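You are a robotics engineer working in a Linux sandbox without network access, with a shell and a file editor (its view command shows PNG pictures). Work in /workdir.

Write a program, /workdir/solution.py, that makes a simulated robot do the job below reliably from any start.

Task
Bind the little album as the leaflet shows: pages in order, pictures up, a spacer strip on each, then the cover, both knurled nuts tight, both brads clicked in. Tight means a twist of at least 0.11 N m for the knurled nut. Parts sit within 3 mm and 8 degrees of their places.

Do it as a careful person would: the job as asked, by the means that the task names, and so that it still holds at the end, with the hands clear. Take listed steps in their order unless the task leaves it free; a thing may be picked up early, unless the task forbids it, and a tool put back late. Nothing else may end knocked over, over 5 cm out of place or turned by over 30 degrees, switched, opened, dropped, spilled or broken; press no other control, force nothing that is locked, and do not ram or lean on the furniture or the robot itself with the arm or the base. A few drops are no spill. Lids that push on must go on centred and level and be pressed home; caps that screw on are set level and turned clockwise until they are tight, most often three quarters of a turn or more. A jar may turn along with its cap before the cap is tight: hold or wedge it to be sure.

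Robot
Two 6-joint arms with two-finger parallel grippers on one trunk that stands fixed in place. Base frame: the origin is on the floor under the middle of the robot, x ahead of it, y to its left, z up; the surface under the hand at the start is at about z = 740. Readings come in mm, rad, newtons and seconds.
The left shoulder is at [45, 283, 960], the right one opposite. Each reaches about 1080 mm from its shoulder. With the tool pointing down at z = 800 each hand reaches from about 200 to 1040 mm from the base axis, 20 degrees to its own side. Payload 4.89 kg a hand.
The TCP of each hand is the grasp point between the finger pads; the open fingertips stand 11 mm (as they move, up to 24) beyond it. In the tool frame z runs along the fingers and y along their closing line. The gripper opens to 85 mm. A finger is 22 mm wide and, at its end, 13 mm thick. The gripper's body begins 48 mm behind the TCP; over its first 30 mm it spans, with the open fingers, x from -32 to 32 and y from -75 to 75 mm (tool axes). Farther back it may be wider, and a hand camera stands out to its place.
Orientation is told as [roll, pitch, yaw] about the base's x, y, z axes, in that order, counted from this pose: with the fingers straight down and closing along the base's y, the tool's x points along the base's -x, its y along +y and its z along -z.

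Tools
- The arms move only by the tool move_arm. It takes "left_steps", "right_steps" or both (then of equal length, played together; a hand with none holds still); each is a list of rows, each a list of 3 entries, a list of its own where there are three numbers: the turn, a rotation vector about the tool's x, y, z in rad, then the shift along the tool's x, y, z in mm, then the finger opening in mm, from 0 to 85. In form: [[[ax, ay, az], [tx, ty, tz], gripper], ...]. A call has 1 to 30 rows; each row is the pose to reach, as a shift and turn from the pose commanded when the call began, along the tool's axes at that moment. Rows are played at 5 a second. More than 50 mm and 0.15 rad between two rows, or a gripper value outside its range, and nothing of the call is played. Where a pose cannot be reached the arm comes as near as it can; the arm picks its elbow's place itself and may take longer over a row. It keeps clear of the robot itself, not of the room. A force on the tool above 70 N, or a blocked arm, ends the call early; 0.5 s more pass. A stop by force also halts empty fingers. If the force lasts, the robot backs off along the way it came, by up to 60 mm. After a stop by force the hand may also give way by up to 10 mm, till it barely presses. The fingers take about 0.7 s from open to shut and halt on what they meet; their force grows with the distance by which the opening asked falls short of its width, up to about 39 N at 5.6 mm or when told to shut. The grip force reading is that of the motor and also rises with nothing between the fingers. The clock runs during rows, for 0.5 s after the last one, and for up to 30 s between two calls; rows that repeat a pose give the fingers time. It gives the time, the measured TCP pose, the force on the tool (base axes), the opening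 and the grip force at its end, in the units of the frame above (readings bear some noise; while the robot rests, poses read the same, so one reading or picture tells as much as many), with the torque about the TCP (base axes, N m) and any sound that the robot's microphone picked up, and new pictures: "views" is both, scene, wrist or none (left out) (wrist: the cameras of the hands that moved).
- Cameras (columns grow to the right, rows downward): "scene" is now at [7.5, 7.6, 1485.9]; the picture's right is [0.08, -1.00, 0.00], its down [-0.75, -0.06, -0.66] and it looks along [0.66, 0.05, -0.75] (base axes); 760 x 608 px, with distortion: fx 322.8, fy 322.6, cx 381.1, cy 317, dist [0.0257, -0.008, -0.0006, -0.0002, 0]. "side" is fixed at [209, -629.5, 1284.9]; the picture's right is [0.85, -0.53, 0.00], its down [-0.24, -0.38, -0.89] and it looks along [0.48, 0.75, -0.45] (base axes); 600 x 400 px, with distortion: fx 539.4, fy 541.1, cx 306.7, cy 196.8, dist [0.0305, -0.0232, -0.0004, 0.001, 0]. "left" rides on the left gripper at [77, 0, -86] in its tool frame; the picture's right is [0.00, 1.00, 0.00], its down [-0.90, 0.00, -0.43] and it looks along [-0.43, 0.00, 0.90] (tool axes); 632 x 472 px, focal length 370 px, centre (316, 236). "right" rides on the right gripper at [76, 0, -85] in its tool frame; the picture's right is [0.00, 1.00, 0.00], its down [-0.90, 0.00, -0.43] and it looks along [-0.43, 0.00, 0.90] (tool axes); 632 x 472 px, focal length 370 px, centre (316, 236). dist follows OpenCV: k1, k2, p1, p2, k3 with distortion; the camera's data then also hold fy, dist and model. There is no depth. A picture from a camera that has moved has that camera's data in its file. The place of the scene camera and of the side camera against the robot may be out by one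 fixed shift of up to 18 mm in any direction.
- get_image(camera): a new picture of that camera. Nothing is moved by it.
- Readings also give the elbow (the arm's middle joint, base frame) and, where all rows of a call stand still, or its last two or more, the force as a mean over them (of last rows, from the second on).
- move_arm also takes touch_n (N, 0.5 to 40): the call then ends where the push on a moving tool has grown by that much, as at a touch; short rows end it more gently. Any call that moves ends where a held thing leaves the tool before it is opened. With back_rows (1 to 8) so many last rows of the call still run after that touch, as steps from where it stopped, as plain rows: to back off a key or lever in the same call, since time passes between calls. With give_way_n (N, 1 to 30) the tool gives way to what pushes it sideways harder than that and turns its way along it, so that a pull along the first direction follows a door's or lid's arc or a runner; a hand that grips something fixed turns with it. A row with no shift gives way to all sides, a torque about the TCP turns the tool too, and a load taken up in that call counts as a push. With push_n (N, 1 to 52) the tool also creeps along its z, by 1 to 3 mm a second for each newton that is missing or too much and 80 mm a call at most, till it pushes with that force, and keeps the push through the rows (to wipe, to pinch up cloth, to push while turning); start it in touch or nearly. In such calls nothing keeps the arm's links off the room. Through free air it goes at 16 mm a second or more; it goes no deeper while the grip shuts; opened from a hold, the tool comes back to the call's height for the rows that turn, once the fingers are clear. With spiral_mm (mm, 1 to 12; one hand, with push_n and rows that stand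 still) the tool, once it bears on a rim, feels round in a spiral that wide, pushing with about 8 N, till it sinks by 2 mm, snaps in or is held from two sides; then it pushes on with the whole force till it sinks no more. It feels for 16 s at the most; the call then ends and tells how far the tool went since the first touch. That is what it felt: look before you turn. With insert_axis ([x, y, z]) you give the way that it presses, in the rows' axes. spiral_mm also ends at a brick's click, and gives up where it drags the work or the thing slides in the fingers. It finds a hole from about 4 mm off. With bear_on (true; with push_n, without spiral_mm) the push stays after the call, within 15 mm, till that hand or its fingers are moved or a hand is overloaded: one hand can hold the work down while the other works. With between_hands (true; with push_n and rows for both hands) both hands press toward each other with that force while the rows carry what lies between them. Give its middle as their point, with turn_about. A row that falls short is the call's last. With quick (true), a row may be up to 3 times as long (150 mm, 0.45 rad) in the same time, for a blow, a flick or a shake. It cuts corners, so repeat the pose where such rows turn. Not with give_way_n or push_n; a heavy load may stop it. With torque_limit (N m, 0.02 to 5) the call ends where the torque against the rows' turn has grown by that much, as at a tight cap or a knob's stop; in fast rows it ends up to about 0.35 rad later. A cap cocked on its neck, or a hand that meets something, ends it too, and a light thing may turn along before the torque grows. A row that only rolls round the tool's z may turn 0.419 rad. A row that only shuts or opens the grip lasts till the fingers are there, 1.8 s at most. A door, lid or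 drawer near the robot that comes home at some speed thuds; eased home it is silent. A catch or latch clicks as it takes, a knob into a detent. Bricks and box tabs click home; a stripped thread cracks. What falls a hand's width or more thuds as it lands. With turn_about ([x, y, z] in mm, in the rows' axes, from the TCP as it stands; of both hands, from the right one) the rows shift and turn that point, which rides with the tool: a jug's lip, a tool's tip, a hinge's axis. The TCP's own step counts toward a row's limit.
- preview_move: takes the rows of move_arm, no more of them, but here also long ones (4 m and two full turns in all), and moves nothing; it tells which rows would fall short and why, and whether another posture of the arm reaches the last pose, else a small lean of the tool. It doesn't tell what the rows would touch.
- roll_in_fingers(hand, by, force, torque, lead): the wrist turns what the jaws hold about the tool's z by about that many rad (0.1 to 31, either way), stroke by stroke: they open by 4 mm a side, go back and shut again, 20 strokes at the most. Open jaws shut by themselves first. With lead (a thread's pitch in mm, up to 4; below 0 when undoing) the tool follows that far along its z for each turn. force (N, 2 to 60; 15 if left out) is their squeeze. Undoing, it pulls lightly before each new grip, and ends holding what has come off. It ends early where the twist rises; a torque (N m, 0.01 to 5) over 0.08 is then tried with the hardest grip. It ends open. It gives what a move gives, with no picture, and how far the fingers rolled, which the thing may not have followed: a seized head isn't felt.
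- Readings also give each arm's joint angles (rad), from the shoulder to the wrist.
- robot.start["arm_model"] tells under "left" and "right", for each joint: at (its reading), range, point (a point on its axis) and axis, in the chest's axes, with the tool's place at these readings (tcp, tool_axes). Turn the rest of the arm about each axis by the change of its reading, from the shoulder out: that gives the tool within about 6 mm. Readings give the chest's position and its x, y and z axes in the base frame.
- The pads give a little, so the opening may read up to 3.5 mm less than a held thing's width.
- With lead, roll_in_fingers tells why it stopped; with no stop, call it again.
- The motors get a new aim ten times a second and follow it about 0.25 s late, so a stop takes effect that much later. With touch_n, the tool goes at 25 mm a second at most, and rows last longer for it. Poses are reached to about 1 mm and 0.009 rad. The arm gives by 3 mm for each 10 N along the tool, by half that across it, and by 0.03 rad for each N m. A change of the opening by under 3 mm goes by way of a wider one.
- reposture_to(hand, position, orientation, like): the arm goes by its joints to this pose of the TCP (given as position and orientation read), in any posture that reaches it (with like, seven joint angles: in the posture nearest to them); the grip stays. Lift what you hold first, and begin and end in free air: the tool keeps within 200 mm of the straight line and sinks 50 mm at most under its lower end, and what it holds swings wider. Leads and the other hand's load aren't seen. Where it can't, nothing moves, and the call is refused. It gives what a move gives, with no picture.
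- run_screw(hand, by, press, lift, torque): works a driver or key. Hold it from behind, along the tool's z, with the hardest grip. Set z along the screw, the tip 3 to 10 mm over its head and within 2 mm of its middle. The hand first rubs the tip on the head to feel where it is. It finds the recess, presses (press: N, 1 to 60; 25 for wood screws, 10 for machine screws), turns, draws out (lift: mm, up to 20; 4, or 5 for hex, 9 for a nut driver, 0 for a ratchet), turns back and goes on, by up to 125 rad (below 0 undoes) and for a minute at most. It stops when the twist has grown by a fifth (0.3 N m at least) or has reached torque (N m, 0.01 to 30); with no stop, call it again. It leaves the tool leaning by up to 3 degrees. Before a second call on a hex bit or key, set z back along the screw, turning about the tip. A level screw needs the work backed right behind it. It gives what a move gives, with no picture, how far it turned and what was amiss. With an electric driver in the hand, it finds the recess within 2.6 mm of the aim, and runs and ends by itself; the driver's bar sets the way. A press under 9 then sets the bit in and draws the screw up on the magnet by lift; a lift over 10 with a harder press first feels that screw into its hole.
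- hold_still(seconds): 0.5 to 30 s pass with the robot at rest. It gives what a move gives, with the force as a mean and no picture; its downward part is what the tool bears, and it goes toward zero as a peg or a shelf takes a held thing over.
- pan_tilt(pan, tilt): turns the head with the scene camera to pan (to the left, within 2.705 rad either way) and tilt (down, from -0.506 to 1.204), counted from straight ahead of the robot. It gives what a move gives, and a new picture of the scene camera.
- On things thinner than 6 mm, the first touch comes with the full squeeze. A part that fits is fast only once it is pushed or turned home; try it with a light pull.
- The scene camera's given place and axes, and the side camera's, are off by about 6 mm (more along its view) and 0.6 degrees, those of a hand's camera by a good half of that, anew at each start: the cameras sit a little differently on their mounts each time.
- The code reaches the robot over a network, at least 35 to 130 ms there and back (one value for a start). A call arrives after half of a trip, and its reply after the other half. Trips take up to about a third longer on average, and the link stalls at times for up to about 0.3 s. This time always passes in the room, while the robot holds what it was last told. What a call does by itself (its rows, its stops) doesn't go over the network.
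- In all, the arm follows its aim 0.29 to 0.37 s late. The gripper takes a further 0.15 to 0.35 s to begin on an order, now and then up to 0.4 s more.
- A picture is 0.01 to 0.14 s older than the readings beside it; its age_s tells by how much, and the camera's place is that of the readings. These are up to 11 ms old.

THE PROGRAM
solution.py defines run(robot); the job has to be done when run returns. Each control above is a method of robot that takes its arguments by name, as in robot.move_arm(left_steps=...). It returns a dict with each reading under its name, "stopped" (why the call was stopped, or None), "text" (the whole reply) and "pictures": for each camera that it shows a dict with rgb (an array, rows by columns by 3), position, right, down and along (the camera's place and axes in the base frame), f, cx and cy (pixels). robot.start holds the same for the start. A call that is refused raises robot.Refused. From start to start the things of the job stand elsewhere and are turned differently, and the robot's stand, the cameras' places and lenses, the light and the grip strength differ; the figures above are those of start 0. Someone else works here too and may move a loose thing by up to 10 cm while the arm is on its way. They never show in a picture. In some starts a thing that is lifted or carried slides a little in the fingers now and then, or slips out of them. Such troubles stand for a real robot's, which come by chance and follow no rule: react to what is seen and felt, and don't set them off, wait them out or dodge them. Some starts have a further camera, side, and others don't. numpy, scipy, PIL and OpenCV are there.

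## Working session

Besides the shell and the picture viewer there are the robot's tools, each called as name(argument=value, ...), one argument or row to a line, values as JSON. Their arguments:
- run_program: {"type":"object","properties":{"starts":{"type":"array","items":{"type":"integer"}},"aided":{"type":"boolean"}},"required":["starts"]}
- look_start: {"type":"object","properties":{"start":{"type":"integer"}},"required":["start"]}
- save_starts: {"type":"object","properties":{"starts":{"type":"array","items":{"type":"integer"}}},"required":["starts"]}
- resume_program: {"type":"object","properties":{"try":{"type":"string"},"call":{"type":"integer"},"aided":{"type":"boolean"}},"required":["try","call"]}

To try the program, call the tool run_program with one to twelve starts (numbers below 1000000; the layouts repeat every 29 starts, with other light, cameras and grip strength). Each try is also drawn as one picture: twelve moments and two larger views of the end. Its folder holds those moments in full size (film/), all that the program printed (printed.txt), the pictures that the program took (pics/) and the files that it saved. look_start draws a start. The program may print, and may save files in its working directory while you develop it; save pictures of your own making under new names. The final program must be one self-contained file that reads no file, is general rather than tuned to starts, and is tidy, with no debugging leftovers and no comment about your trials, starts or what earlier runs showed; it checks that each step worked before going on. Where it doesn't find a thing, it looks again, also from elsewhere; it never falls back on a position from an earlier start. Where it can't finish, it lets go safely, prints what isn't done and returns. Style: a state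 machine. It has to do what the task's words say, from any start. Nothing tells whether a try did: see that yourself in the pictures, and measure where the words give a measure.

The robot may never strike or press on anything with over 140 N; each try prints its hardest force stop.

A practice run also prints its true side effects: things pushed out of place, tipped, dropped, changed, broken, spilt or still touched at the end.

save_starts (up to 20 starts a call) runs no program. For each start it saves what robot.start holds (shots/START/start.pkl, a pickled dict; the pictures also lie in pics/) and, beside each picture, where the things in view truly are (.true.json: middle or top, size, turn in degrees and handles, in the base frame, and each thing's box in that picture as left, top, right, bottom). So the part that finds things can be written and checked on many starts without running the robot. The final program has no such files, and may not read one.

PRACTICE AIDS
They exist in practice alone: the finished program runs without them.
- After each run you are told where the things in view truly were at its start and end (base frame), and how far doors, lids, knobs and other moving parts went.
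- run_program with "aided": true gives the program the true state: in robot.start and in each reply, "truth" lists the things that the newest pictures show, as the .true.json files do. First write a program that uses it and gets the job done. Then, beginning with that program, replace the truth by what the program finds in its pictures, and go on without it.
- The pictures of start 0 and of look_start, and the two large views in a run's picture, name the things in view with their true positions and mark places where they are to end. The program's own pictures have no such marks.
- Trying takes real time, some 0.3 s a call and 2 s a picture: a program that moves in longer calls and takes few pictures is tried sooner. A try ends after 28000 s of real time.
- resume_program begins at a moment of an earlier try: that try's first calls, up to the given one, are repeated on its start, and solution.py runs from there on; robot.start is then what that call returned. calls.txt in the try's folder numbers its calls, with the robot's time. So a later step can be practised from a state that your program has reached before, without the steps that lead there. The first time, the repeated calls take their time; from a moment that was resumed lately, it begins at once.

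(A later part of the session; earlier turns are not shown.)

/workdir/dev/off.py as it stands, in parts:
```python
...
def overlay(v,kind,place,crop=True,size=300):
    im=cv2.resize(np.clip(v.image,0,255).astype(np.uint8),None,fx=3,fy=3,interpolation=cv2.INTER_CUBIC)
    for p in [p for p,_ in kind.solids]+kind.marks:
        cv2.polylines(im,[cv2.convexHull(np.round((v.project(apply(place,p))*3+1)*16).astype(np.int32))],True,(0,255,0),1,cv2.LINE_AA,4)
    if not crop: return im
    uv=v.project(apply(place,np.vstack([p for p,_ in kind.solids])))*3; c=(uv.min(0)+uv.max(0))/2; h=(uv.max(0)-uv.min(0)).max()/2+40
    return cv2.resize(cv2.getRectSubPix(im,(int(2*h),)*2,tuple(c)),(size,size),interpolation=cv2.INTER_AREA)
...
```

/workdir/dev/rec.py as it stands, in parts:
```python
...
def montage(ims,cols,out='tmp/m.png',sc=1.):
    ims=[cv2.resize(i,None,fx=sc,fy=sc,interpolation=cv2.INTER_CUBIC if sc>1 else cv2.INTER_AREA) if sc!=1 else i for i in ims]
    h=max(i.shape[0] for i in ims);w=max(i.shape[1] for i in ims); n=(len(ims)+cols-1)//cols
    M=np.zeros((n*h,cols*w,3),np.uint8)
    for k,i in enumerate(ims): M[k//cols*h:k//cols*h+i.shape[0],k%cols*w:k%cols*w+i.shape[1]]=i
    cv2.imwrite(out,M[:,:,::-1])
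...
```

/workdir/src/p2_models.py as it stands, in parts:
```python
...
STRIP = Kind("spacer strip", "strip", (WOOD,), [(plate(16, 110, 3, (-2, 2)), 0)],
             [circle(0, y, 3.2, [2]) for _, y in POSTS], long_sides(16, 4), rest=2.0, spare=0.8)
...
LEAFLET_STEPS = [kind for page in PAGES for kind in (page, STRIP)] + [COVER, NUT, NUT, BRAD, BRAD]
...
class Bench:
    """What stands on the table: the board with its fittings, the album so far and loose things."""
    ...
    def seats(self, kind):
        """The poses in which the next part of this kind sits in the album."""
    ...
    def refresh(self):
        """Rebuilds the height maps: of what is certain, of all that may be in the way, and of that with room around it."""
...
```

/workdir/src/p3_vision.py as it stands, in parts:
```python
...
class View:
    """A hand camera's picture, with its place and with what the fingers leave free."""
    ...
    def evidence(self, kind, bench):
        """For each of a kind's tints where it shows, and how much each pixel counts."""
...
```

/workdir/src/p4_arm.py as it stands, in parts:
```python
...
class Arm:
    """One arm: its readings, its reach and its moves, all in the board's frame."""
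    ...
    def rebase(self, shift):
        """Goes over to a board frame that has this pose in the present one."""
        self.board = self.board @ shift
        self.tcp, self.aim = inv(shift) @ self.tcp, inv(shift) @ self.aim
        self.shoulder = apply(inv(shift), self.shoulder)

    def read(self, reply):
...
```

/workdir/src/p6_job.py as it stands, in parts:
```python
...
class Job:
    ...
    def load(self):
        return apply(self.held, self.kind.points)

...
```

```bash
cd /workdir && ls runs/016_start65 && cut -c1-260 runs/016_start65/log.txt | head -150
```

```text
calls.pkl
calls.txt
film
film.png
frames.pkl
log.txt
pics
printed.txt
solution.py
LOCATE_BOARD  #1
CALIBRATE  #1
   #1 t5 l n7 g85  [440.3, 454.2, 969.8] [-0.002, -0.001, 0.0] w 85.1 0.1 F [0.1, -0.3, 0.1] Tz 0.0 
   #2 t7 r n8 g28 {'views': 'wrist'} [652.6, 17.1, 953.7] [-0.003, 0.0, -0.002] w 28.4 0.0 F [-0.4, 1.4, 0.6] Tz 0.0 
   #3 t11 r n11 g28 {'views': 'wrist'} [635.3, 33.8, 871.4] [0.0, 0.004, 1.298] w 28.4 0.2 F [-0.2, -0.8, 0.1] Tz -0.02 
   #4 t14 r n12 g28 {'views': 'wrist'} [658.2, -41.6, 862.3] [0.403, 0.003, 0.003] w 28.4 0.0 F [1.1, 0.4, 0.4] Tz 0.01 
   #5 t17 r n12 g28 {'views': 'wrist'} [624.9, -23.3, 872.1] [0.099, -0.026, -1.297] w 28.4 0.0 F [0.1, -0.2, 0.7] Tz 0.01 
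   #6 t20 r n12 g28 {'views': 'wrist'} [683.8, 6.5, 876.4] [0.002, 0.22, 0.002] w 28.4 0.1 F [-0.3, -0.1, -0.2] Tz 0.0 
   #7 t24 r n8 g0  [623.9, 4.1, 788.4] [0.0, 0.002, 0.01] w 0.0 15.1 F [0.4, -0.3, -0.3] Tz 0.04 
   #8 t25 r n5 g0 {'touch_n': 3} [624.6, 4.2, 778.7] [0.0, 0.002, 0.009] w 0.0 9.9 F [0.2, -0.9, 1.4] Tz 0.0 ['stopped in row 5 (right hand): the force on the tool changed by as much as was asked; the commanded pose now l']
 * cal right [632.75   5.18 748.49] 0.014 1231 0.991 0.813
   #9 t27 r n4 g0  [624.4, 3.4, 824.6] [0.0, 0.002, 0.009] w 0.0 15.0 F [-0.3, -0.1, 0.2] Tz -0.01 
   #10 t30 r n14 g0  [439.6, -437.1, 968.5] [0.002, 0.0, 0.01] w 0.0 15.0 F [0.3, 0.9, -0.2] Tz 0.0 
   #11 t34 l n14 g28 {'views': 'wrist'} [653.8, 16.1, 957.4] [-0.002, -0.001, 0.002] w 28.1 0.1 F [0.1, 1.0, 0.5] Tz 0.03 
   #12 t38 l n11 g28 {'views': 'wrist'} [641.1, -25.6, 872.0] [0.006, 0.002, -1.302] w 28.1 0.0 F [-0.6, 0.0, -0.5] Tz 0.01 
   #13 t41 l n12 g28 {'views': 'wrist'} [662.0, 52.0, 861.4] [-0.4, 0.003, -0.001] w 28.1 0.0 F [-0.1, 0.1, 0.2] Tz 0.02 
   #14 t44 l n12 g28 {'views': 'wrist'} [627.5, 31.8, 873.0] [-0.099, -0.026, 1.299] w 28.1 0.1 F [-0.1, 0.1, 0.2] Tz 0.0 
   #15 t47 l n12 g28 {'views': 'wrist'} [688.5, 5.0, 877.8] [-0.002, 0.218, 0.002] w 28.1 0.0 F [-0.2, -0.7, 0.5] Tz 0.02 
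   #16 t51 l n8 g0  [624.5, 4.7, 787.2] [-0.004, 0.0, -0.005] w 0.0 16.0 F [0.2, 0.0, -0.5] Tz 0.0 
   #17 t53 l n5 g0 {'touch_n': 3} [624.4, 4.5, 778.7] [-0.004, 0.0, -0.005] w 0.0 16.5 F [-0.9, 0.2, 1.1] Tz -0.03 ['stopped in row 5 (left hand): the force on the tool changed by as much as was asked; the commanded pose now li']
 * cal left [632.87   5.01 748.47] -0.005 1331 0.994 0.830
NEXT_STEP  #18
FIND red page #18
SURVEY red page #18
   #18 t54 l n5 g28  [624.3, 4.1, 839.0] [-0.004, 0.0, -0.005] w 27.8 0.1 F [-0.8, 0.6, -0.1] Tz 0.04 
   #19 t57 l n10 g28 {'views': 'wrist'} [506.6, 236.0, 982.4] [-0.004, 0.0, -0.005] w 27.8 0.2 F [0.5, 0.0, 0.4] Tz -0.04 
   #20 t60 l n7 g28 {'views': 'wrist'} [705.9, 238.0, 981.0] [-0.004, 0.002, -0.005] w 27.8 0.0 F [1.0, -0.8, 0.3] Tz -0.01 
   #21 t62 l n10 g28  [434.2, 446.7, 970.4] [-0.004, 0.0, -0.005] w 27.8 0.2 F [-0.1, 0.1, 1.4] Tz -0.01 
   #22 t65 r n11 g28 {'views': 'wrist'} [504.0, -55.4, 988.2] [0.0, 0.002, 0.009] w 28.1 0.1 F [-0.6, 0.4, -0.3] Tz -0.02 
   #23 t68 r n8 g28 {'views': 'wrist'} [502.4, -304.2, 990.7] [0.002, 0.002, 0.009] w 28.1 0.0 F [-0.1, 0.5, 0.2] Tz 0.03 
   #24 t70 r n7 g28 {'views': 'wrist'} [706.5, -302.4, 987.9] [0.0, 0.003, 0.01] w 28.1 0.1 F [0.2, 1.2, 0.7] Tz 0.0 
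   #25 t72 r n8 g28 {'views': 'wrist'} [701.6, -53.3, 988.1] [0.0, 0.002, 0.01] w 28.1 0.0 F [1.4, 0.7, -0.5] Tz 0.01 
 * survey blue page [(0.99, array([ 70., 154.]))]
 * survey green page [(0.95, array([-136.,  294.]))]
 * survey spacer strip [(0.94, array([100.,  -4.])), (0.92, array([  58., -134.])), (0.95, array([-148.,    2.])), (0.87, array([-196., -182.])), (0.92, array([ -12., -268.])), (0.42, array([-244., -504.]))]
 * survey yellow page [(0.9, array([-138.,  154.]))]
 * survey red page [(0.91, array([-34., 294.]))]
 * survey front cover [(0.99, array([ 70., 296.])), (0.77, array([-2., -2.]))]
 * survey purple page [(0.98, array([-34., 154.]))]
FIND red page #26
   #26 t94 r n13 g28  [439.8, -436.1, 967.9] [0.002, 0.0, 0.01] w 28.1 0.2 F [-0.1, 0.0, -0.5] Tz 0.01 
   #27 t97 l n13 g28 {'views': 'wrist'} [543.8, 327.3, 876.3] [0.004, -0.004, 1.564] w 27.8 0.2 F [-0.1, -0.1, -0.2] Tz 0.0 
   #28 t99 l n4 g28 {'views': 'wrist'} [653.4, 327.5, 874.9] [0.005, -0.004, 1.562] w 27.8 0.2 F [-0.2, -0.1, 0.0] Tz -0.01 
 * seen red page at [-33.05 294.71  10.6 ] yaw 0.00 tilt 0.00 level True agr 0.97
PLAN red page #29
 * plan left at [-33.05 294.71  28.42] ang [1.57 0.   0.  ] w 56.0 open 68.0 cost 0.4 -> seat [0.  0.  7.1] yaw 0.00 tilt 0.00
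PICK red page #29
   #29 t102 l n4 g68 {'views': 'wrist'} [600.6, 300.0, 806.0] [0.004, -0.004, 1.562] w 68.0 0.1 F [0.3, -0.1, -0.8] Tz 0.01 
 * before [-0.07 -0.01  0.  ] -0.001 0.969
   #30 t105 l n10 g68 {'touch_n': 3} [601.0, 298.9, 778.4] [0.004, -0.004, 1.562] w 68.0 0.0 F [0.1, -0.3, 0.6] Tz -0.02 
   #31 t106 l n2 g68  [600.9, 299.4, 778.4] [-0.003, 0.004, 1.569] w 68.0 0.1 F [0.4, 0.4, 0.2] Tz -0.02 
   #32 t108 l n1 g48  [600.8, 299.4, 781.0] [-0.007, 0.002, 1.569] w 49.8 3.6 F [-2.2, 0.4, 5.6] Tz -0.01 
   #33 t110 l n1 g64  [600.8, 299.4, 781.5] [-0.007, 0.002, 1.569] w 64.1 0.1 F [-1.0, -0.5, 0.4] Tz 0.02 
FIND red page #34
   #34 t112 l n2 g28  [600.6, 299.3, 792.5] [-0.007, 0.002, 1.569] w 27.9 0.0 F [1.6, -0.2, -0.6] Tz -0.05 
   #35 t113 l n4 g28 {'views': 'wrist'} [544.5, 326.9, 877.5] [0.0, 0.004, 1.569] w 27.9 0.1 F [-0.8, -0.5, 0.1] Tz -0.01 
   #36 t115 l n4 g28 {'views': 'wrist'} [653.8, 328.9, 875.4] [0.003, 0.001, 1.567] w 27.9 0.0 F [0.4, 0.4, -0.1] Tz -0.02 
 * seen red page at [-29.16 294.7   10.6 ] yaw -0.00 tilt 0.00 level True agr 0.97
PLAN red page #37
 * plan left at [-29.19 280.7   28.42] ang [1.57 0.   0.  ] w 56.0 open 68.0 cost 1.8 -> seat [0.  0.  7.1] yaw 0.00 tilt 0.00
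PICK red page #37
   #37 t119 l n4 g68 {'views': 'wrist'} [605.5, 285.1, 807.6] [0.002, 0.002, 1.569] w 68.0 0.1 F [0.2, -0.4, 0.1] Tz 0.01 
 * before [ 0.26 -0.16  0.  ] -0.001 0.965
   #38 t120 l n2 g68  [605.6, 285.1, 806.2] [0.002, 0.002, 1.56] w 68.0 0.0 F [0.2, 0.5, 0.6] Tz -0.01 
   #39 t123 l n10 g68 {'touch_n': 3} [604.5, 287.3, 778.6] [0.002, 0.002, 1.56] w 68.0 0.0 F [-0.4, -0.6, 0.2] Tz -0.01 
   #40 t124 l n2 g68  [604.6, 286.4, 777.7] [0.002, 0.002, 1.56] w 68.0 0.1 F [-0.4, -0.2, 0.8] Tz 0.01 
   #41 t126 l n1 g48  [605.3, 286.7, 777.4] [0.002, 0.002, 1.569] w 56.0 15.9 F [1.3, 0.0, 0.8] Tz 0.0 
CARRY red page #42
   #42 t128 l n2 g48  [604.9, 286.5, 794.0] [0.002, 0.002, 1.569] w 56.0 15.6 F [-0.1, 0.3, -0.4] Tz -0.02 
   #43 t130 l n11 g48 {'views': 'wrist'} [632.1, -9.5, 835.4] [0.002, 0.002, 1.567] w 56.0 15.5 F [-0.4, -0.2, -0.3] Tz -0.03 
 * in hand [-0.23 -0.34  0.21] 0.010 0.950 5447.730 5211.474
   #44 t132 l n2 g48  [632.4, -8.2, 834.6] [0.002, 0.002, 1.569] w 56.0 15.9 F [0.0, -0.1, 0.5] Tz 0.02 
STACK red page #45
   #45 t134 l n20 g48 {'touch_n': 4} [633.7, -7.7, 815.2] [0.002, 0.002, 1.569] w 56.0 15.5 F [0.0, -0.3, -0.5] Tz 0.01 ['stopped in row 9 (left hand): the force on the tool changed by as much as was asked; the commanded pose now li']
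   #46 t140 l n5 g48 {'push_n': 6, 'spiral_mm': 3} [634.3, -8.4, 774.2] [0.012, -0.002, 1.569] w 56.0 15.6 F [0.3, -0.1, 2.1] Tz 0.01 ['the left tool went since the first touch: [0.3, -0.7, -41.0]', 'stopped in row 5 (left hand): it sank and bears again, or is
   #47 t142 l n1 g64  [634.3, -8.4, 774.2] [0.012, -0.002, 1.569] w 64.4 0.0 F [-0.9, 0.1, 0.6] Tz 0.0 
CHECK red page #48
   #48 t144 l n5 g28  [633.6, -7.4, 838.2] [0.012, -0.002, 1.569] w 28.4 0.1 F [0.0, 0.8, 0.4] Tz -0.01 
   #49 t147 l n13 g28 {'views': 'wrist'} [662.8, 5.9, 862.4] [0.0, 0.002, -0.004] w 28.4 0.1 F [0.8, -0.1, -0.1] Tz -0.01 
 * board [ 0.09  0.02 -0.   -0.12] 200 0.913
 * check red page [1.33 0.36 0.49] [0.02 0.   0.  ] 0.931
NEXT_STEP red page #50
FIND spacer strip #50
   #50 t151 l n14 g28  [433.3, 445.2, 967.2] [0.0, 0.0, -0.004] w 28.4 0.0 F [-0.5, -0.2, 0.2] Tz 0.0 
   #51 t154 r n15 g28 {'views': 'wrist'} [676.1, 20.4, 875.8] [0.0, -0.002, 1.683] w 28.1 0.0 F [-0.1, -0.4, -0.1] Tz 0.0 
   #52 t156 r n4 g28 {'views': 'wrist'} [784.9, 33.1, 915.7] [0.003, -0.002, 1.682] w 28.1 0.1 F [0.5, -0.8, 1.3] Tz 0.01 
 * seen spacer strip at [103.02  -4.45   2.  ] yaw 0.08 tilt 0.00 level True agr 0.98
PLAN spacer strip #53
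 * plan right at [103.02  -4.45  25.1 ] ang [1.65 0.   0.  ] w 16.0 open 28.0 cost 0.5 -> seat [20.   0.  10.5] yaw 0.00 tilt 0.00
PICK spacer strip #53
   #53 t159 r n1 g28  [785.1, 33.2, 919.6] [0.002, -0.002, 1.682] w 28.1 0.1 F [0.4, -0.1, 0.7] Tz 0.03 
   #54 t162 r n9 g28 {'views': 'wrist'} [735.2, 1.1, 816.3] [0.002, -0.001, 1.665] w 28.1 0.0 F [0.0, -0.4, 0.7] Tz 0.0 
 * before [-0.2  -0.12  0.  ] -0.001 0.994
   #55 t163 r n2 g28  [735.1, 2.2, 815.9] [0.002, -0.001, 1.665] w 28.1 0.0 F [0.3, -0.1, 0.5] Tz -0.01 
   #56 t167 r n15 g28 {'touch_n': 3} [735.3, 2.3, 773.8] [0.002, -0.001, 1.665] w 28.1 0.1 F [-0.5, -0.2, 0.1] Tz -0.01 
   #57 t169 r n1 g8  [735.3, 2.3, 773.9] [0.002, -0.001, 1.665] w 16.0 16.9 F [0.6, 1.0, 0.6] Tz -0.03 
CARRY spacer strip #58
   #58 t170 r n3 g8  [735.3, 1.4, 816.3] [0.002, -0.001, 1.665] w 16.0 16.7 F [-0.3, -0.3, -0.2] Tz 0.0 
   #59 t172 r n4 g8 {'views': 'wrist'} [652.9, 5.5, 839.1] [0.005, -0.005, 1.59] w 16.0 16.7 F [-0.3, 0.5, -0.1] Tz -0.03 
 * in hand [-1.41  0.51  3.79] 0.047 0.952 461.106 329.148
SET_ASIDE spacer strip #60
   #60 t173 r n1 g8  [652.7, 6.5, 845.0] [0.004, -0.003, 1.59] w 16.0 16.9 F [0.0, 0.0, 0.2] Tz 0.0 
   #61 t175 r n7 g8  [543.1, -48.2, 792.8] [0.003, 0.049, 1.067] w 16.0 17.2 F [0.4, -0.1, -0.1] Tz -0.02 
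   #62 t177 r n5 g8 {'touch_n': 2.5} [544.4, -47.1, 778.5] [0.003, 0.049, 1.067] w 16.0 17.4 F [0.0, 0.2, -0.3] Tz -0.02 
   #63 t178 r n1 g24  [544.4, -47.1, 778.4] [0.003, 0.049, 1.067] w 24.4 0.2 F [0.5, 0.5, 0.4] Tz 0.02 
FIND spacer strip #64
   #64 t180 r n2 g28  [544.1, -46.1, 796.3] [0.003, 0.049, 1.067] w 28.2 0.0 F [0.9, 0.4, 0.2] Tz 0.03 
   #65 t182 r n4 g28 {'views': 'wrist'} [506.7, 3.2, 875.1] [0.0, 0.002, 1.066] w 28.2 0.0 F [-0.3, -0.6, 0.2] Tz -0.03 
   #66 t184 r n4 g28 {'views': 'wrist'} [602.7, -50.8, 874.2] [0.002, 0.002, 1.066] w 28.2 0.0 F [0.2, 0.2, 0.4] Tz -0.01 
 * seen spacer strip at [-90.31 -52.54   2.  ] yaw 2.64 tilt 0.00 level True agr 0.97
PLAN spacer strip #67
 * plan right at [-90.31 -52.54  25.1 ] ang [1.07 0.   0.  ] w 16.0 open 28.0 cost 0.4 -> seat [20.   0.  10.5] yaw 3.14 tilt 0.00
PICK spacer strip #67
   #67 t187 r n4 g28 {'views': 'wrist'} [541.3, -48.6, 802.2] [0.0, 0.002, 1.08] w 28.2 0.1 F [-0.4, 0.0, -0.6] Tz 0.02 
 * before [-0.13  0.22  0.  ] -0.002 0.988
   #68 t189 r n2 g28  [543.9, -48.5, 802.7] [0.002, 0.004, 1.08] w 28.2 0.2 F [0.4, -0.8, -0.1] Tz 0.04 
   #69 t192 r n10 g28 {'touch_n': 3} [544.3, -48.1, 774.8] [0.002, 0.004, 1.08] w 28.2 0.0 F [-0.9, -1.2, -0.5] Tz -0.02 
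   #70 t193 r n2 g28  [543.7, -48.8, 774.9] [0.0, 0.002, 1.08] w 28.2 0.1 F [0.0, -0.5, -0.2] Tz 0.03 
   #71 t195 r n1 g8  [543.6, -48.9, 777.1] [0.002, 0.0, 1.08] w 7.2 0.1 F [0.0, 0.3, 0.9] Tz -0.03 ['stopped in row 1 (right hand): the held thing left the tool; the commanded pose is now the measured one']
   #72 t196 r n1 g24  [543.6, -48.9, 777.1] [0.0, 0.0, 1.08] w 24.2 0.1 F [-0.4, -0.4, -0.4] Tz -0.02 
FIND spacer strip #73
   #73 t198 r n2 g28  [543.7, -47.7, 796.3] [0.0, 0.0, 1.08] w 28.0 0.1 F [-0.1, 0.4, -0.7] Tz 0.0 
   #74 t200 r n4 g28 {'views': 'wrist'} [504.4, 1.5, 876.9] [0.0, 0.0, 1.08] w 28.0 0.0 F [-0.4, -0.3, -0.5] Tz 0.03 
   #75 t201 r n4 g28 {'views': 'wrist'} [603.7, -54.1, 877.4] [0.002, 0.002, 1.08] w 28.0 0.1 F [0.2, -0.2, 0.9] Tz -0.01 
 * seen spacer strip at [-90.97 -51.93   2.  ] yaw 2.65 tilt 0.00 level True agr 0.97
PLAN spacer strip #76
 * plan right at [-84.36 -39.59  25.1 ] ang [1.08 0.   0.  ] w 16.0 open 28.0 cost 1.8 -> seat [20.   0.  10.5] yaw 3.14 tilt 0.00
PICK spacer strip #76
   #76 t204 r n4 g28 {'views': 'wrist'} [547.4, -35.6, 802.6] [0.0, 0.0, 1.089] w 28.0 0.1 F [0.3, -0.7, 0.1] Tz 0.04 
 * before [0.19 0.3  0.  ] -0.001 0.993
   #77 t206 r n2 g28  [548.5, -35.7, 801.6] [0.002, 0.0, 1.098] w 28.0 0.1 F [-0.9, 0.4, -0.2] Tz -0.04 
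   #78 t208 r n10 g28 {'touch_n': 3} [549.6, -35.9, 773.7] [0.0, 0.0, 1.098] w 28.0 0.1 F [0.6, 0.2, -0.4] Tz 0.0 
   #79 t210 r n2 g28  [549.7, -35.1, 774.6] [0.0, 0.0, 1.098] w 28.0 0.0 F [0.0, 0.4, -0.2] Tz 0.01 
   #80 t211 r n1 g8  [549.7, -35.1, 774.6] [0.0, 0.0, 1.089] w 15.9 16.8 F [-0.2, 0.2, 0.0] Tz -0.05 
CARRY spacer strip #81
   #81 t212 r n2 g8  [548.9, -36.2, 797.7] [0.002, 0.0, 1.089] w 15.9 17.5 F [0.1, 0.7, -0.4] Tz 0.01 
   #82 t214 r n5 g8 {'views': 'wrist'} [651.0, 18.4, 840.3] [-0.003, 0.005, 1.585] w 15.9 16.9 F [-0.2, -0.2, -0.8] Tz 0.01 
 * in hand [-1.46  0.41  3.89] 0.056 0.976 244.904 159.666
SET_ASIDE spacer strip #83
   #83 t215 r n1 g8  [651.6, 18.2, 846.8] [-0.003, 0.005, 1.583] w 15.9 16.8 F [-0.5, -0.1, -1.3] Tz -0.02 
   #84 t218 r n7 g8  [550.7, -32.3, 792.6] [0.002, 0.059, 1.059] w 15.9 16.7 F [0.7, 0.2, -0.1] Tz -0.02 
   #85 t219 r n5 g8 {'touch_n': 2.5} [551.5, -33.2, 776.9] [0.002, 0.059, 1.059] w 15.9 17.4 F [0.3, -0.2, -0.2] Tz 0.0 
   #86 t221 r n1 g24  [551.5, -33.1, 776.8] [0.002, 0.059, 1.059] w 24.6 0.0 F [0.0, 0.2, -0.5] Tz -0.01 
FIND spacer strip #87
   #87 t222 r n2 g28  [550.7, -33.8, 795.8] [0.002, 0.058, 1.059] w 28.5 0.1 F [-0.3, 0.4, 1.1] Tz 0.03 
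   #88 t224 r n4 g28 {'views': 'wrist'} [504.7, 2.5, 873.8] [0.0, -0.002, 1.059] w 28.5 0.0 F [0.1, -0.8, 0.0] Tz 0.01 
   #89 t225 r n4 g28 {'views': 'wrist'} [603.2, -51.3, 873.8] [0.001, -0.002, 1.059] w 28.5 0.1 F [0.7, -0.2, 0.2] Tz -0.03 
 * seen spacer strip at [-90.21 -51.31   2.  ] yaw 2.63 tilt 0.00 level True agr 0.97
PLAN spacer strip #90
 * plan right at [-83.33 -39.12  25.1 ] ang [1.06 0.   0.  ] w 16.0 open 28.0 cost 1.8 -> seat [20.   0.  10.5] yaw 3.14 tilt 0.00
```

```bash
cd /workdir && grep -v '^   #' runs/016_start65/log.txt | cut -c1-200 | sed -n '45,170p' | grep -v '^PLAN\|^PICK\|^CARRY\|^FIND' | tail -60
```

```text
 * before [0.19 0.3  0.  ] -0.001 0.993
 * in hand [-1.46  0.41  3.89] 0.056 0.976 244.904 159.666
SET_ASIDE spacer strip #83
 * seen spacer strip at [-90.21 -51.31   2.  ] yaw 2.63 tilt 0.00 level True agr 0.97
 * plan right at [-83.33 -39.12  25.1 ] ang [1.06 0.   0.  ] w 16.0 open 28.0 cost 1.8 -> seat [20.   0.  10.5] yaw 3.14 tilt 0.00
 * before [0.26 0.38 0.  ] -0.000 0.990
 * in hand [-1.19  0.33  2.14] 0.037 0.973 443.967 171.824
STACK spacer strip #96
CHECK spacer strip #99
 * board [ 1.47 -0.85 -0.   -0.01] 129 0.977
 * check spacer strip [0.68 0.96 7.36] [-0.01  0.    0.  ] 0.951
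 * seen spacer strip at [20.4   0.01 13.63] yaw 0.00 tilt 0.37 level False agr 0.93
 * seen spacer strip at [  60.24 -134.56    2.  ] yaw 0.19 tilt 0.00 level True agr 0.97
 * plan right at [  60.24 -134.56   25.1 ] ang [1.76 0.   0.  ] w 16.0 open 28.0 cost 0.4 -> seat [20.   0.  10.5] yaw 0.00 tilt 0.00
 * before [-0.54  0.28  0.  ] -0.003 0.991
 * in hand [ 3.15  0.15 -1.28] 0.037 0.929 1100.858 960.987
SET_ASIDE spacer strip #112
 * seen spacer strip at [ 82.03 -27.37   2.  ] yaw 2.64 tilt 0.00 level True agr 0.98
 * plan right at [ 82.03 -27.37  25.1 ] ang [1.07 0.   0.  ] w 16.0 open 28.0 cost 0.5 -> seat [20.   0.  10.5] yaw 3.14 tilt 0.00
 * before [-0.06  0.34  0.  ] -0.001 0.993
 * in hand [ 3.4   0.25 -0.38] 0.054 0.926 1115.934 964.772
SET_ASIDE spacer strip #126
 * seen spacer strip at [ 81.99 -26.29   2.  ] yaw 2.63 tilt 0.00 level True agr 0.97
 * plan right at [ 81.99 -26.29  25.1 ] ang [1.06 0.   0.  ] w 16.0 open 28.0 cost 0.5 -> seat [20.   0.  10.5] yaw 3.14 tilt 0.00
 * before [0.01 0.4  0.  ] -0.001 0.994
 * seen spacer strip at [ 82.04 -26.1    2.  ] yaw 2.63 tilt 0.00 level True agr 0.98
 * plan right at [ 75.22 -38.33  25.1 ] ang [1.06 0.   0.  ] w 16.0 open 28.0 cost 1.9 -> seat [20.   0.  10.5] yaw 3.14 tilt 0.00
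 * before [-0.02  0.63  0.  ] -0.001 0.993
 * in hand [6.05 1.05 3.2 ] 0.181 0.890 2163.485 1536.486
SET_ASIDE spacer strip #147
 * seen spacer strip at [-85.33 -46.54   2.  ] yaw 2.63 tilt 0.00 level True agr 0.96
 * plan right at [-81.93 -40.42  25.1 ] ang [1.06 0.   0.  ] w 16.0 open 28.0 cost 1.1 -> seat [20.   0.  10.5] yaw 3.14 tilt 0.00
 * before [0.08 0.24 0.  ] -0.001 0.992
 * in hand [1.6  0.22 0.36] 0.045 0.952 829.264 751.249
STACK spacer strip #163
CHECK spacer strip #165
 * board [-0.02 -0.07 -0.    0.  ] 111 1.000
 * check spacer strip [0.66 1.35 5.19] [-0.04  0.    0.  ] 0.962
 * seen spacer strip at [20.06  0.5  15.21] yaw 0.01 tilt 0.23 level False agr 0.92
 * plan right at [20.06  0.27 37.53] ang [1.58 0.01 0.  ] w 16.5 open 28.5 cost 1.3 -> ASIDE [ 80.   -30.     3.77] yaw -0.52 tilt 0.23
 * before [0.5  0.28 0.  ] -0.003 0.893
SET_ASIDE spacer strip #173
 * seen spacer strip at [ 79.73 -30.11   2.  ] yaw 2.63 tilt 0.00 level True agr 0.97
 * plan right at [ 76.32 -36.22  25.1 ] ang [1.06 0.   0.  ] w 16.0 open 28.0 cost 1.2 -> seat [20.   0.  10.5] yaw 3.14 tilt 0.00
 * before [0.23 0.64 0.  ] -0.002 0.994
 * seen spacer strip at [ 79.8  -29.83   2.  ] yaw 2.63 tilt 0.00 level True agr 0.97
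 * plan right at [ 86.63 -17.61  25.1 ] ang [1.06 0.   0.  ] w 16.0 open 28.0 cost 1.9 -> seat [20.   0.  10.5] yaw 3.14 tilt 0.00
 * before [0.04 0.18 0.  ] -0.002 0.994
 * in hand [-1.16  0.86  5.44] 0.100 0.971 494.421 308.337
SET_ASIDE spacer strip #193
 * seen spacer strip at [ 81.11 -31.08   2.  ] yaw 2.64 tilt 0.00 level True agr 0.98
 * plan right at [ 87.86 -18.81  25.1 ] ang [1.07 0.   0.  ] w 16.0 open 28.0 cost 1.9 -> seat [20.   0.  10.5] yaw 3.14 tilt 0.00
 * before [0.17 0.37 0.  ] -0.002 0.994
 * in hand [-0.13  0.5   3.14] 0.076 0.974 477.209 394.690
SET_ASIDE spacer strip #205
 * seen spacer strip at [ 80.63 -29.23   2.  ] yaw 2.63 tilt 0.00 level True agr 0.98
Stopped in PLAN: the spacer strip could not be put in its place
GIVE_UP spacer strip #213
Not done: spacer strip, yellow page, spacer strip, blue page, spacer strip, green page, spacer strip, purple page, spacer strip, front cover, knurled nut, knurled nut, daisy brad, daisy brad
cpu 65.689271023
```

```bash
cd /workdir && grep -v '^   #' runs/016_start81/log.txt | cut -c1-200 | grep -v '^PLAN\|^PICK\|^CARRY\|^FIND' | tail -70
```

```text
LOCATE_BOARD  #1
CALIBRATE  #1
 * cal right [682.91   5.19 748.61] 0.003 1248 0.994 0.690
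 * cal left [682.99   5.11 748.99] 0.005 1348 0.996 0.314
NEXT_STEP  #18
SURVEY red page #18
 * survey blue page [(0.99, array([ 72., 152.]))]
 * survey green page [(0.95, array([-134.,  294.]))]
 * survey spacer strip [(0.93, array([-140.,  -76.])), (0.9, array([-176.,   38.])), (0.94, array([  62., -284.])), (0.93, array([-176., -240.])), (0.93, array([-120., -384.]))]
 * survey yellow page [(0.89, array([-136.,  154.]))]
 * survey red page [(0.92, array([-32., 296.]))]
 * survey front cover [(0.99, array([ 72., 296.])), (0.79, array([0., 0.]))]
 * survey purple page [(0.98, array([-32., 154.]))]
 * seen red page at [-30.06 295.04  10.6 ] yaw 0.00 tilt 0.00 level True agr 0.96
 * plan left at [-30.06 295.04  28.42] ang [1.57 0.   0.  ] w 56.0 open 68.0 cost 0.4 -> seat [0.  0.  7.1] yaw 0.00 tilt 0.00
 * before [-0.15 -0.07  0.  ] -0.001 0.965
 * in hand [-0.27 -0.33 -0.12] 0.004 0.954 6064.019 5722.880
STACK red page #37
CHECK red page #39
 * board [ 0.09 -0.   -0.    0.1 ] 167 0.852
 * check red page [0.91 0.05 0.76] [-0.02  0.    0.01] 0.922
NEXT_STEP red page #41
 * seen spacer strip at [-140.21  -74.53    2.  ] yaw 1.59 tilt 0.00 level True agr 0.95
 * plan right at [-126.22  -74.23   25.1 ] ang [0.02 0.   0.  ] w 16.0 open 28.0 cost 1.8 -> seat [20.   0.  10.5] yaw 0.00 tilt 0.00
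 * before [ 0.19 -0.    0.  ] -0.001 0.988
 * in hand [-0.44  0.07  0.65] 0.017 0.978 176.668 104.710
STACK spacer strip #51
CHECK spacer strip #53
 * board [ 0.11 -0.3  -0.   -0.05] 167 0.988
 * check spacer strip [ 0.31 -0.96  5.59] [-0.09  0.    0.01] 0.957
 * seen spacer strip at [19.94 -0.23 13.54] yaw 0.00 tilt 0.38 level False agr 0.93
 * seen spacer strip at [-175.76   38.5     2.  ] yaw 1.41 tilt 0.00 level True agr 0.96
 * plan right at [-175.76   38.5    25.1 ] ang [-0.16  0.    0.  ] w 16.0 open 28.0 cost 0.4 -> seat [20.   0.  10.5] yaw 0.00 tilt 0.00
 * before [ 0.19 -0.14  0.  ] 0.000 0.981
 * in hand [  6.     1.39 -11.34] 0.114 0.933 1079.351 1044.422
Stopped in CARRY: there is no room to put the spacer strip down
GIVE_UP spacer strip #64
Not done: spacer strip, yellow page, spacer strip, blue page, spacer strip, green page, spacer strip, purple page, spacer strip, front cover, knurled nut, knurled nut, daisy brad, daisy brad
cpu 36.000766701
```

```bash
cd /workdir && cat dev/rec.py dev/off.py; sed -n '/^STACK spacer strip #51/,/^PLAN/p' runs/016_start81/log.txt | cut -c1-240
```

```text
import pickle,cv2,numpy as np
def load(run):
    calls=pickle.load(open(run+'/calls.pkl','rb'))
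    for n,kw,r,tag in calls:
        for v in r['pictures'].values(): v['rgb']=cv2.imdecode(v['rgb'],1)
    return calls
def montage(ims,cols,out='tmp/m.png',sc=1.):
    ims=[cv2.resize(i,None,fx=sc,fy=sc,interpolation=cv2.INTER_CUBIC if sc>1 else cv2.INTER_AREA) if sc!=1 else i for i in ims]
    h=max(i.shape[0] for i in ims);w=max(i.shape[1] for i in ims); n=(len(ims)+cols-1)//cols
    M=np.zeros((n*h,cols*w,3),np.uint8)
    for k,i in enumerate(ims): M[k//cols*h:k//cols*h+i.shape[0],k%cols*w:k%cols*w+i.shape[1]]=i
    cv2.imwrite(out,M[:,:,::-1])
def label(im,t):
    im=np.ascontiguousarray(im); cv2.putText(im,t,(3,14),0,0.5,(255,0,0),1); return im
if __name__=='__main__':
    import sys
    # rec.py run cols scale crop|- [call numbers]
    C=load(sys.argv[1]); crop=None if sys.argv[4]=='-' else [int(x) for x in sys.argv[4].split(',')]
    idx=[]
    for a in sys.argv[5:]:
        idx+=list(range(int(a.split('-')[0]),int(a.split('-')[-1])+1))
    ims=[]; sc=float(sys.argv[3])
    for i in idx or range(1,len(C)):
        if i>=len(C): break
        for k,v in C[i][2]['pictures'].items():
            im=v['rgb']
            if crop: im=im[crop[1]:crop[3],crop[0]:crop[2]]
            im=cv2.resize(im,None,fx=sc,fy=sc,interpolation=cv2.INTER_CUBIC if sc>1 else cv2.INTER_AREA)
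            ims.append(label(im,f'{i} {k[0]} {C[i][3][:40]}'))
    montage(ims,int(sys.argv[2]))
import sys,glob,time,pickle,types
sys.path.insert(0,'/workdir/dev')
from rec import *
exec(''.join(open(f).read() for f in sorted(glob.glob('/workdir/src/p[1-9]*.py'))))
np.set_printoptions(suppress=True,linewidth=200,precision=2)
def mkview(arm,r): arm.read(r); return View(arm)
def truths(C):
    known={}
    for n,kw,r,tag in C:
        for t in r.get('truth') or []: known[t['name']]=t
    return np.array(known['purple page']['centre'])+[32,-152,-12.]
def overlay(v,kind,place,crop=True,size=300):
    im=cv2.resize(np.clip(v.image,0,255).astype(np.uint8),None,fx=3,fy=3,interpolation=cv2.INTER_CUBIC)
    for p in [p for p,_ in kind.solids]+kind.marks:
        cv2.polylines(im,[cv2.convexHull(np.round((v.project(apply(place,p))*3+1)*16).astype(np.int32))],True,(0,255,0),1,cv2.LINE_AA,4)
    if not crop: return im
    uv=v.project(apply(place,np.vstack([p for p,_ in kind.solids])))*3; c=(uv.min(0)+uv.max(0))/2; h=(uv.max(0)-uv.min(0)).max()/2+40
    return cv2.resize(cv2.getRectSubPix(im,(int(2*h),)*2,tuple(c)),(size,size),interpolation=cv2.INTER_AREA)
def dataset(fam):
    D=pickle.load(open(f'/workdir/tmp/data_{fam}.pkl','rb'))
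    for d in D:
        A=Arm(types.SimpleNamespace(start=d['start']),d['side']); A.eye,A.board,A.felt=d['cal']
        d['views']=[mkview(A,r) for r in d['replies']]
    return D
def cropat(v,im,c,r,size=200):
    uv=v.project(c); h=int(r*v.focal/norm(c-v.camera[:3,3]))
    return cv2.resize(cv2.getRectSubPix(im,(2*h,2*h),tuple(uv)),(size,size),interpolation=cv2.INTER_NEAREST)
STACK spacer strip #51
   #51 t151 r n19 g8 {'touch_n': 4} [702.9, -8.4, 786.7] [0.0, -0.004, -1.566] w 15.8 15.1 F [-0.8, 0.2, 0.4] Tz 0.0 
   #52 t153 r n1 g24  [702.9, -8.4, 786.7] [0.0, -0.004, -1.566] w 24.3 0.1 F [0.4, -1.4, -0.1] Tz 0.0 
CHECK spacer strip #53
   #53 t154 r n4 g28  [702.7, -9.6, 839.1] [0.0, -0.004, -1.566] w 28.3 0.0 F [-0.1, -1.0, 1.1] Tz 0.02 
   #54 t156 r n4 g28 {'views': 'wrist'} [700.5, -25.7, 871.1] [0.0, -0.004, -1.566] w 28.3 0.0 F [-0.3, 0.5, 0.4] Tz -0.01 
 * board [ 0.11 -0.3  -0.   -0.05] 167 0.988
 * check spacer strip [ 0.31 -0.96  5.59] [-0.09  0.    0.01] 0.957
FIND spacer strip #55
   #55 t162 r n25 g28 {'views': 'wrist'} [649.5, 33.6, 881.0] [-0.002, -0.002, 1.572] w 28.3 0.1 F [-0.5, -0.3, 0.0] Tz 0.03 
   #56 t163 r n4 g28 {'views': 'wrist'} [760.1, 34.0, 879.3] [-0.002, -0.002, 1.572] w 28.3 0.0 F [1.0, 0.1, -0.1] Tz 0.0 
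 * seen spacer strip at [19.94 -0.23 13.54] yaw 0.00 tilt 0.38 level False agr 0.93
PLAN spacer strip #57
```

```bash
cd /workdir && cat > dev/replay.py <<'EOF'
# exec after dev/off.py: rebuild the views of a recorded run
class Run:
    def __init__(s, name):
        s.dir='/workdir/runs/'+name; s.C=load(s.dir); s.F=pickle.load(open(s.dir+'/frames.pkl','rb'))
    def frame(s, n):
        return [f for f in s.F if f[0]<=n][-1]
    def arm(s, n, side=None):
        name,kw,r,tag=s.C[n]; side=side or ('left' if 'left_steps' in kw else 'right')
        A=Arm(types.SimpleNamespace(start=s.C[0][2]),side)
        for sd,eye,board,felt in s.frame(n)[1]:
            if sd==side: A.eye=eye; A.rebase(board); A.felt=felt
        A.read(r); A.aim=A.tcp.copy()
        return A
    def view(s,n): return View(s.arm(n))
    def bench(s,n):
        b=Bench(); b.placed=[(LEAFLET_STEPS[i],p) for i,p in s.frame(n)[2]]; b.refresh(); return b
def evid(v,kind,bench,place,size=300):
    layers,w=v.evidence(kind,bench)
    im=np.dstack([layers[...,0]*w, (1-w)*0.4+layers[...,0]*w, layers[...,0]*w])*255
    old=v.image; v.image=im; o=overlay(v,kind,place,size=size); v.image=old
    return o
EOF
cat > tmp/a1.py <<'EOF'
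exec(open('dev/off.py').read()); exec(open('dev/replay.py').read())
R=Run('016_start81'); ims=[]
b=R.bench(54); seat=b.seats(STRIP)[0]
for n in (54,55,56):
    v=R.view(n); ims+=[overlay(v,STRIP,seat,size=600),evid(v,STRIP,b,seat,600)]
montage(ims[::2]+ims[1::2],3)
EOF
python tmp/a1.py
```

```text
(no output)
```

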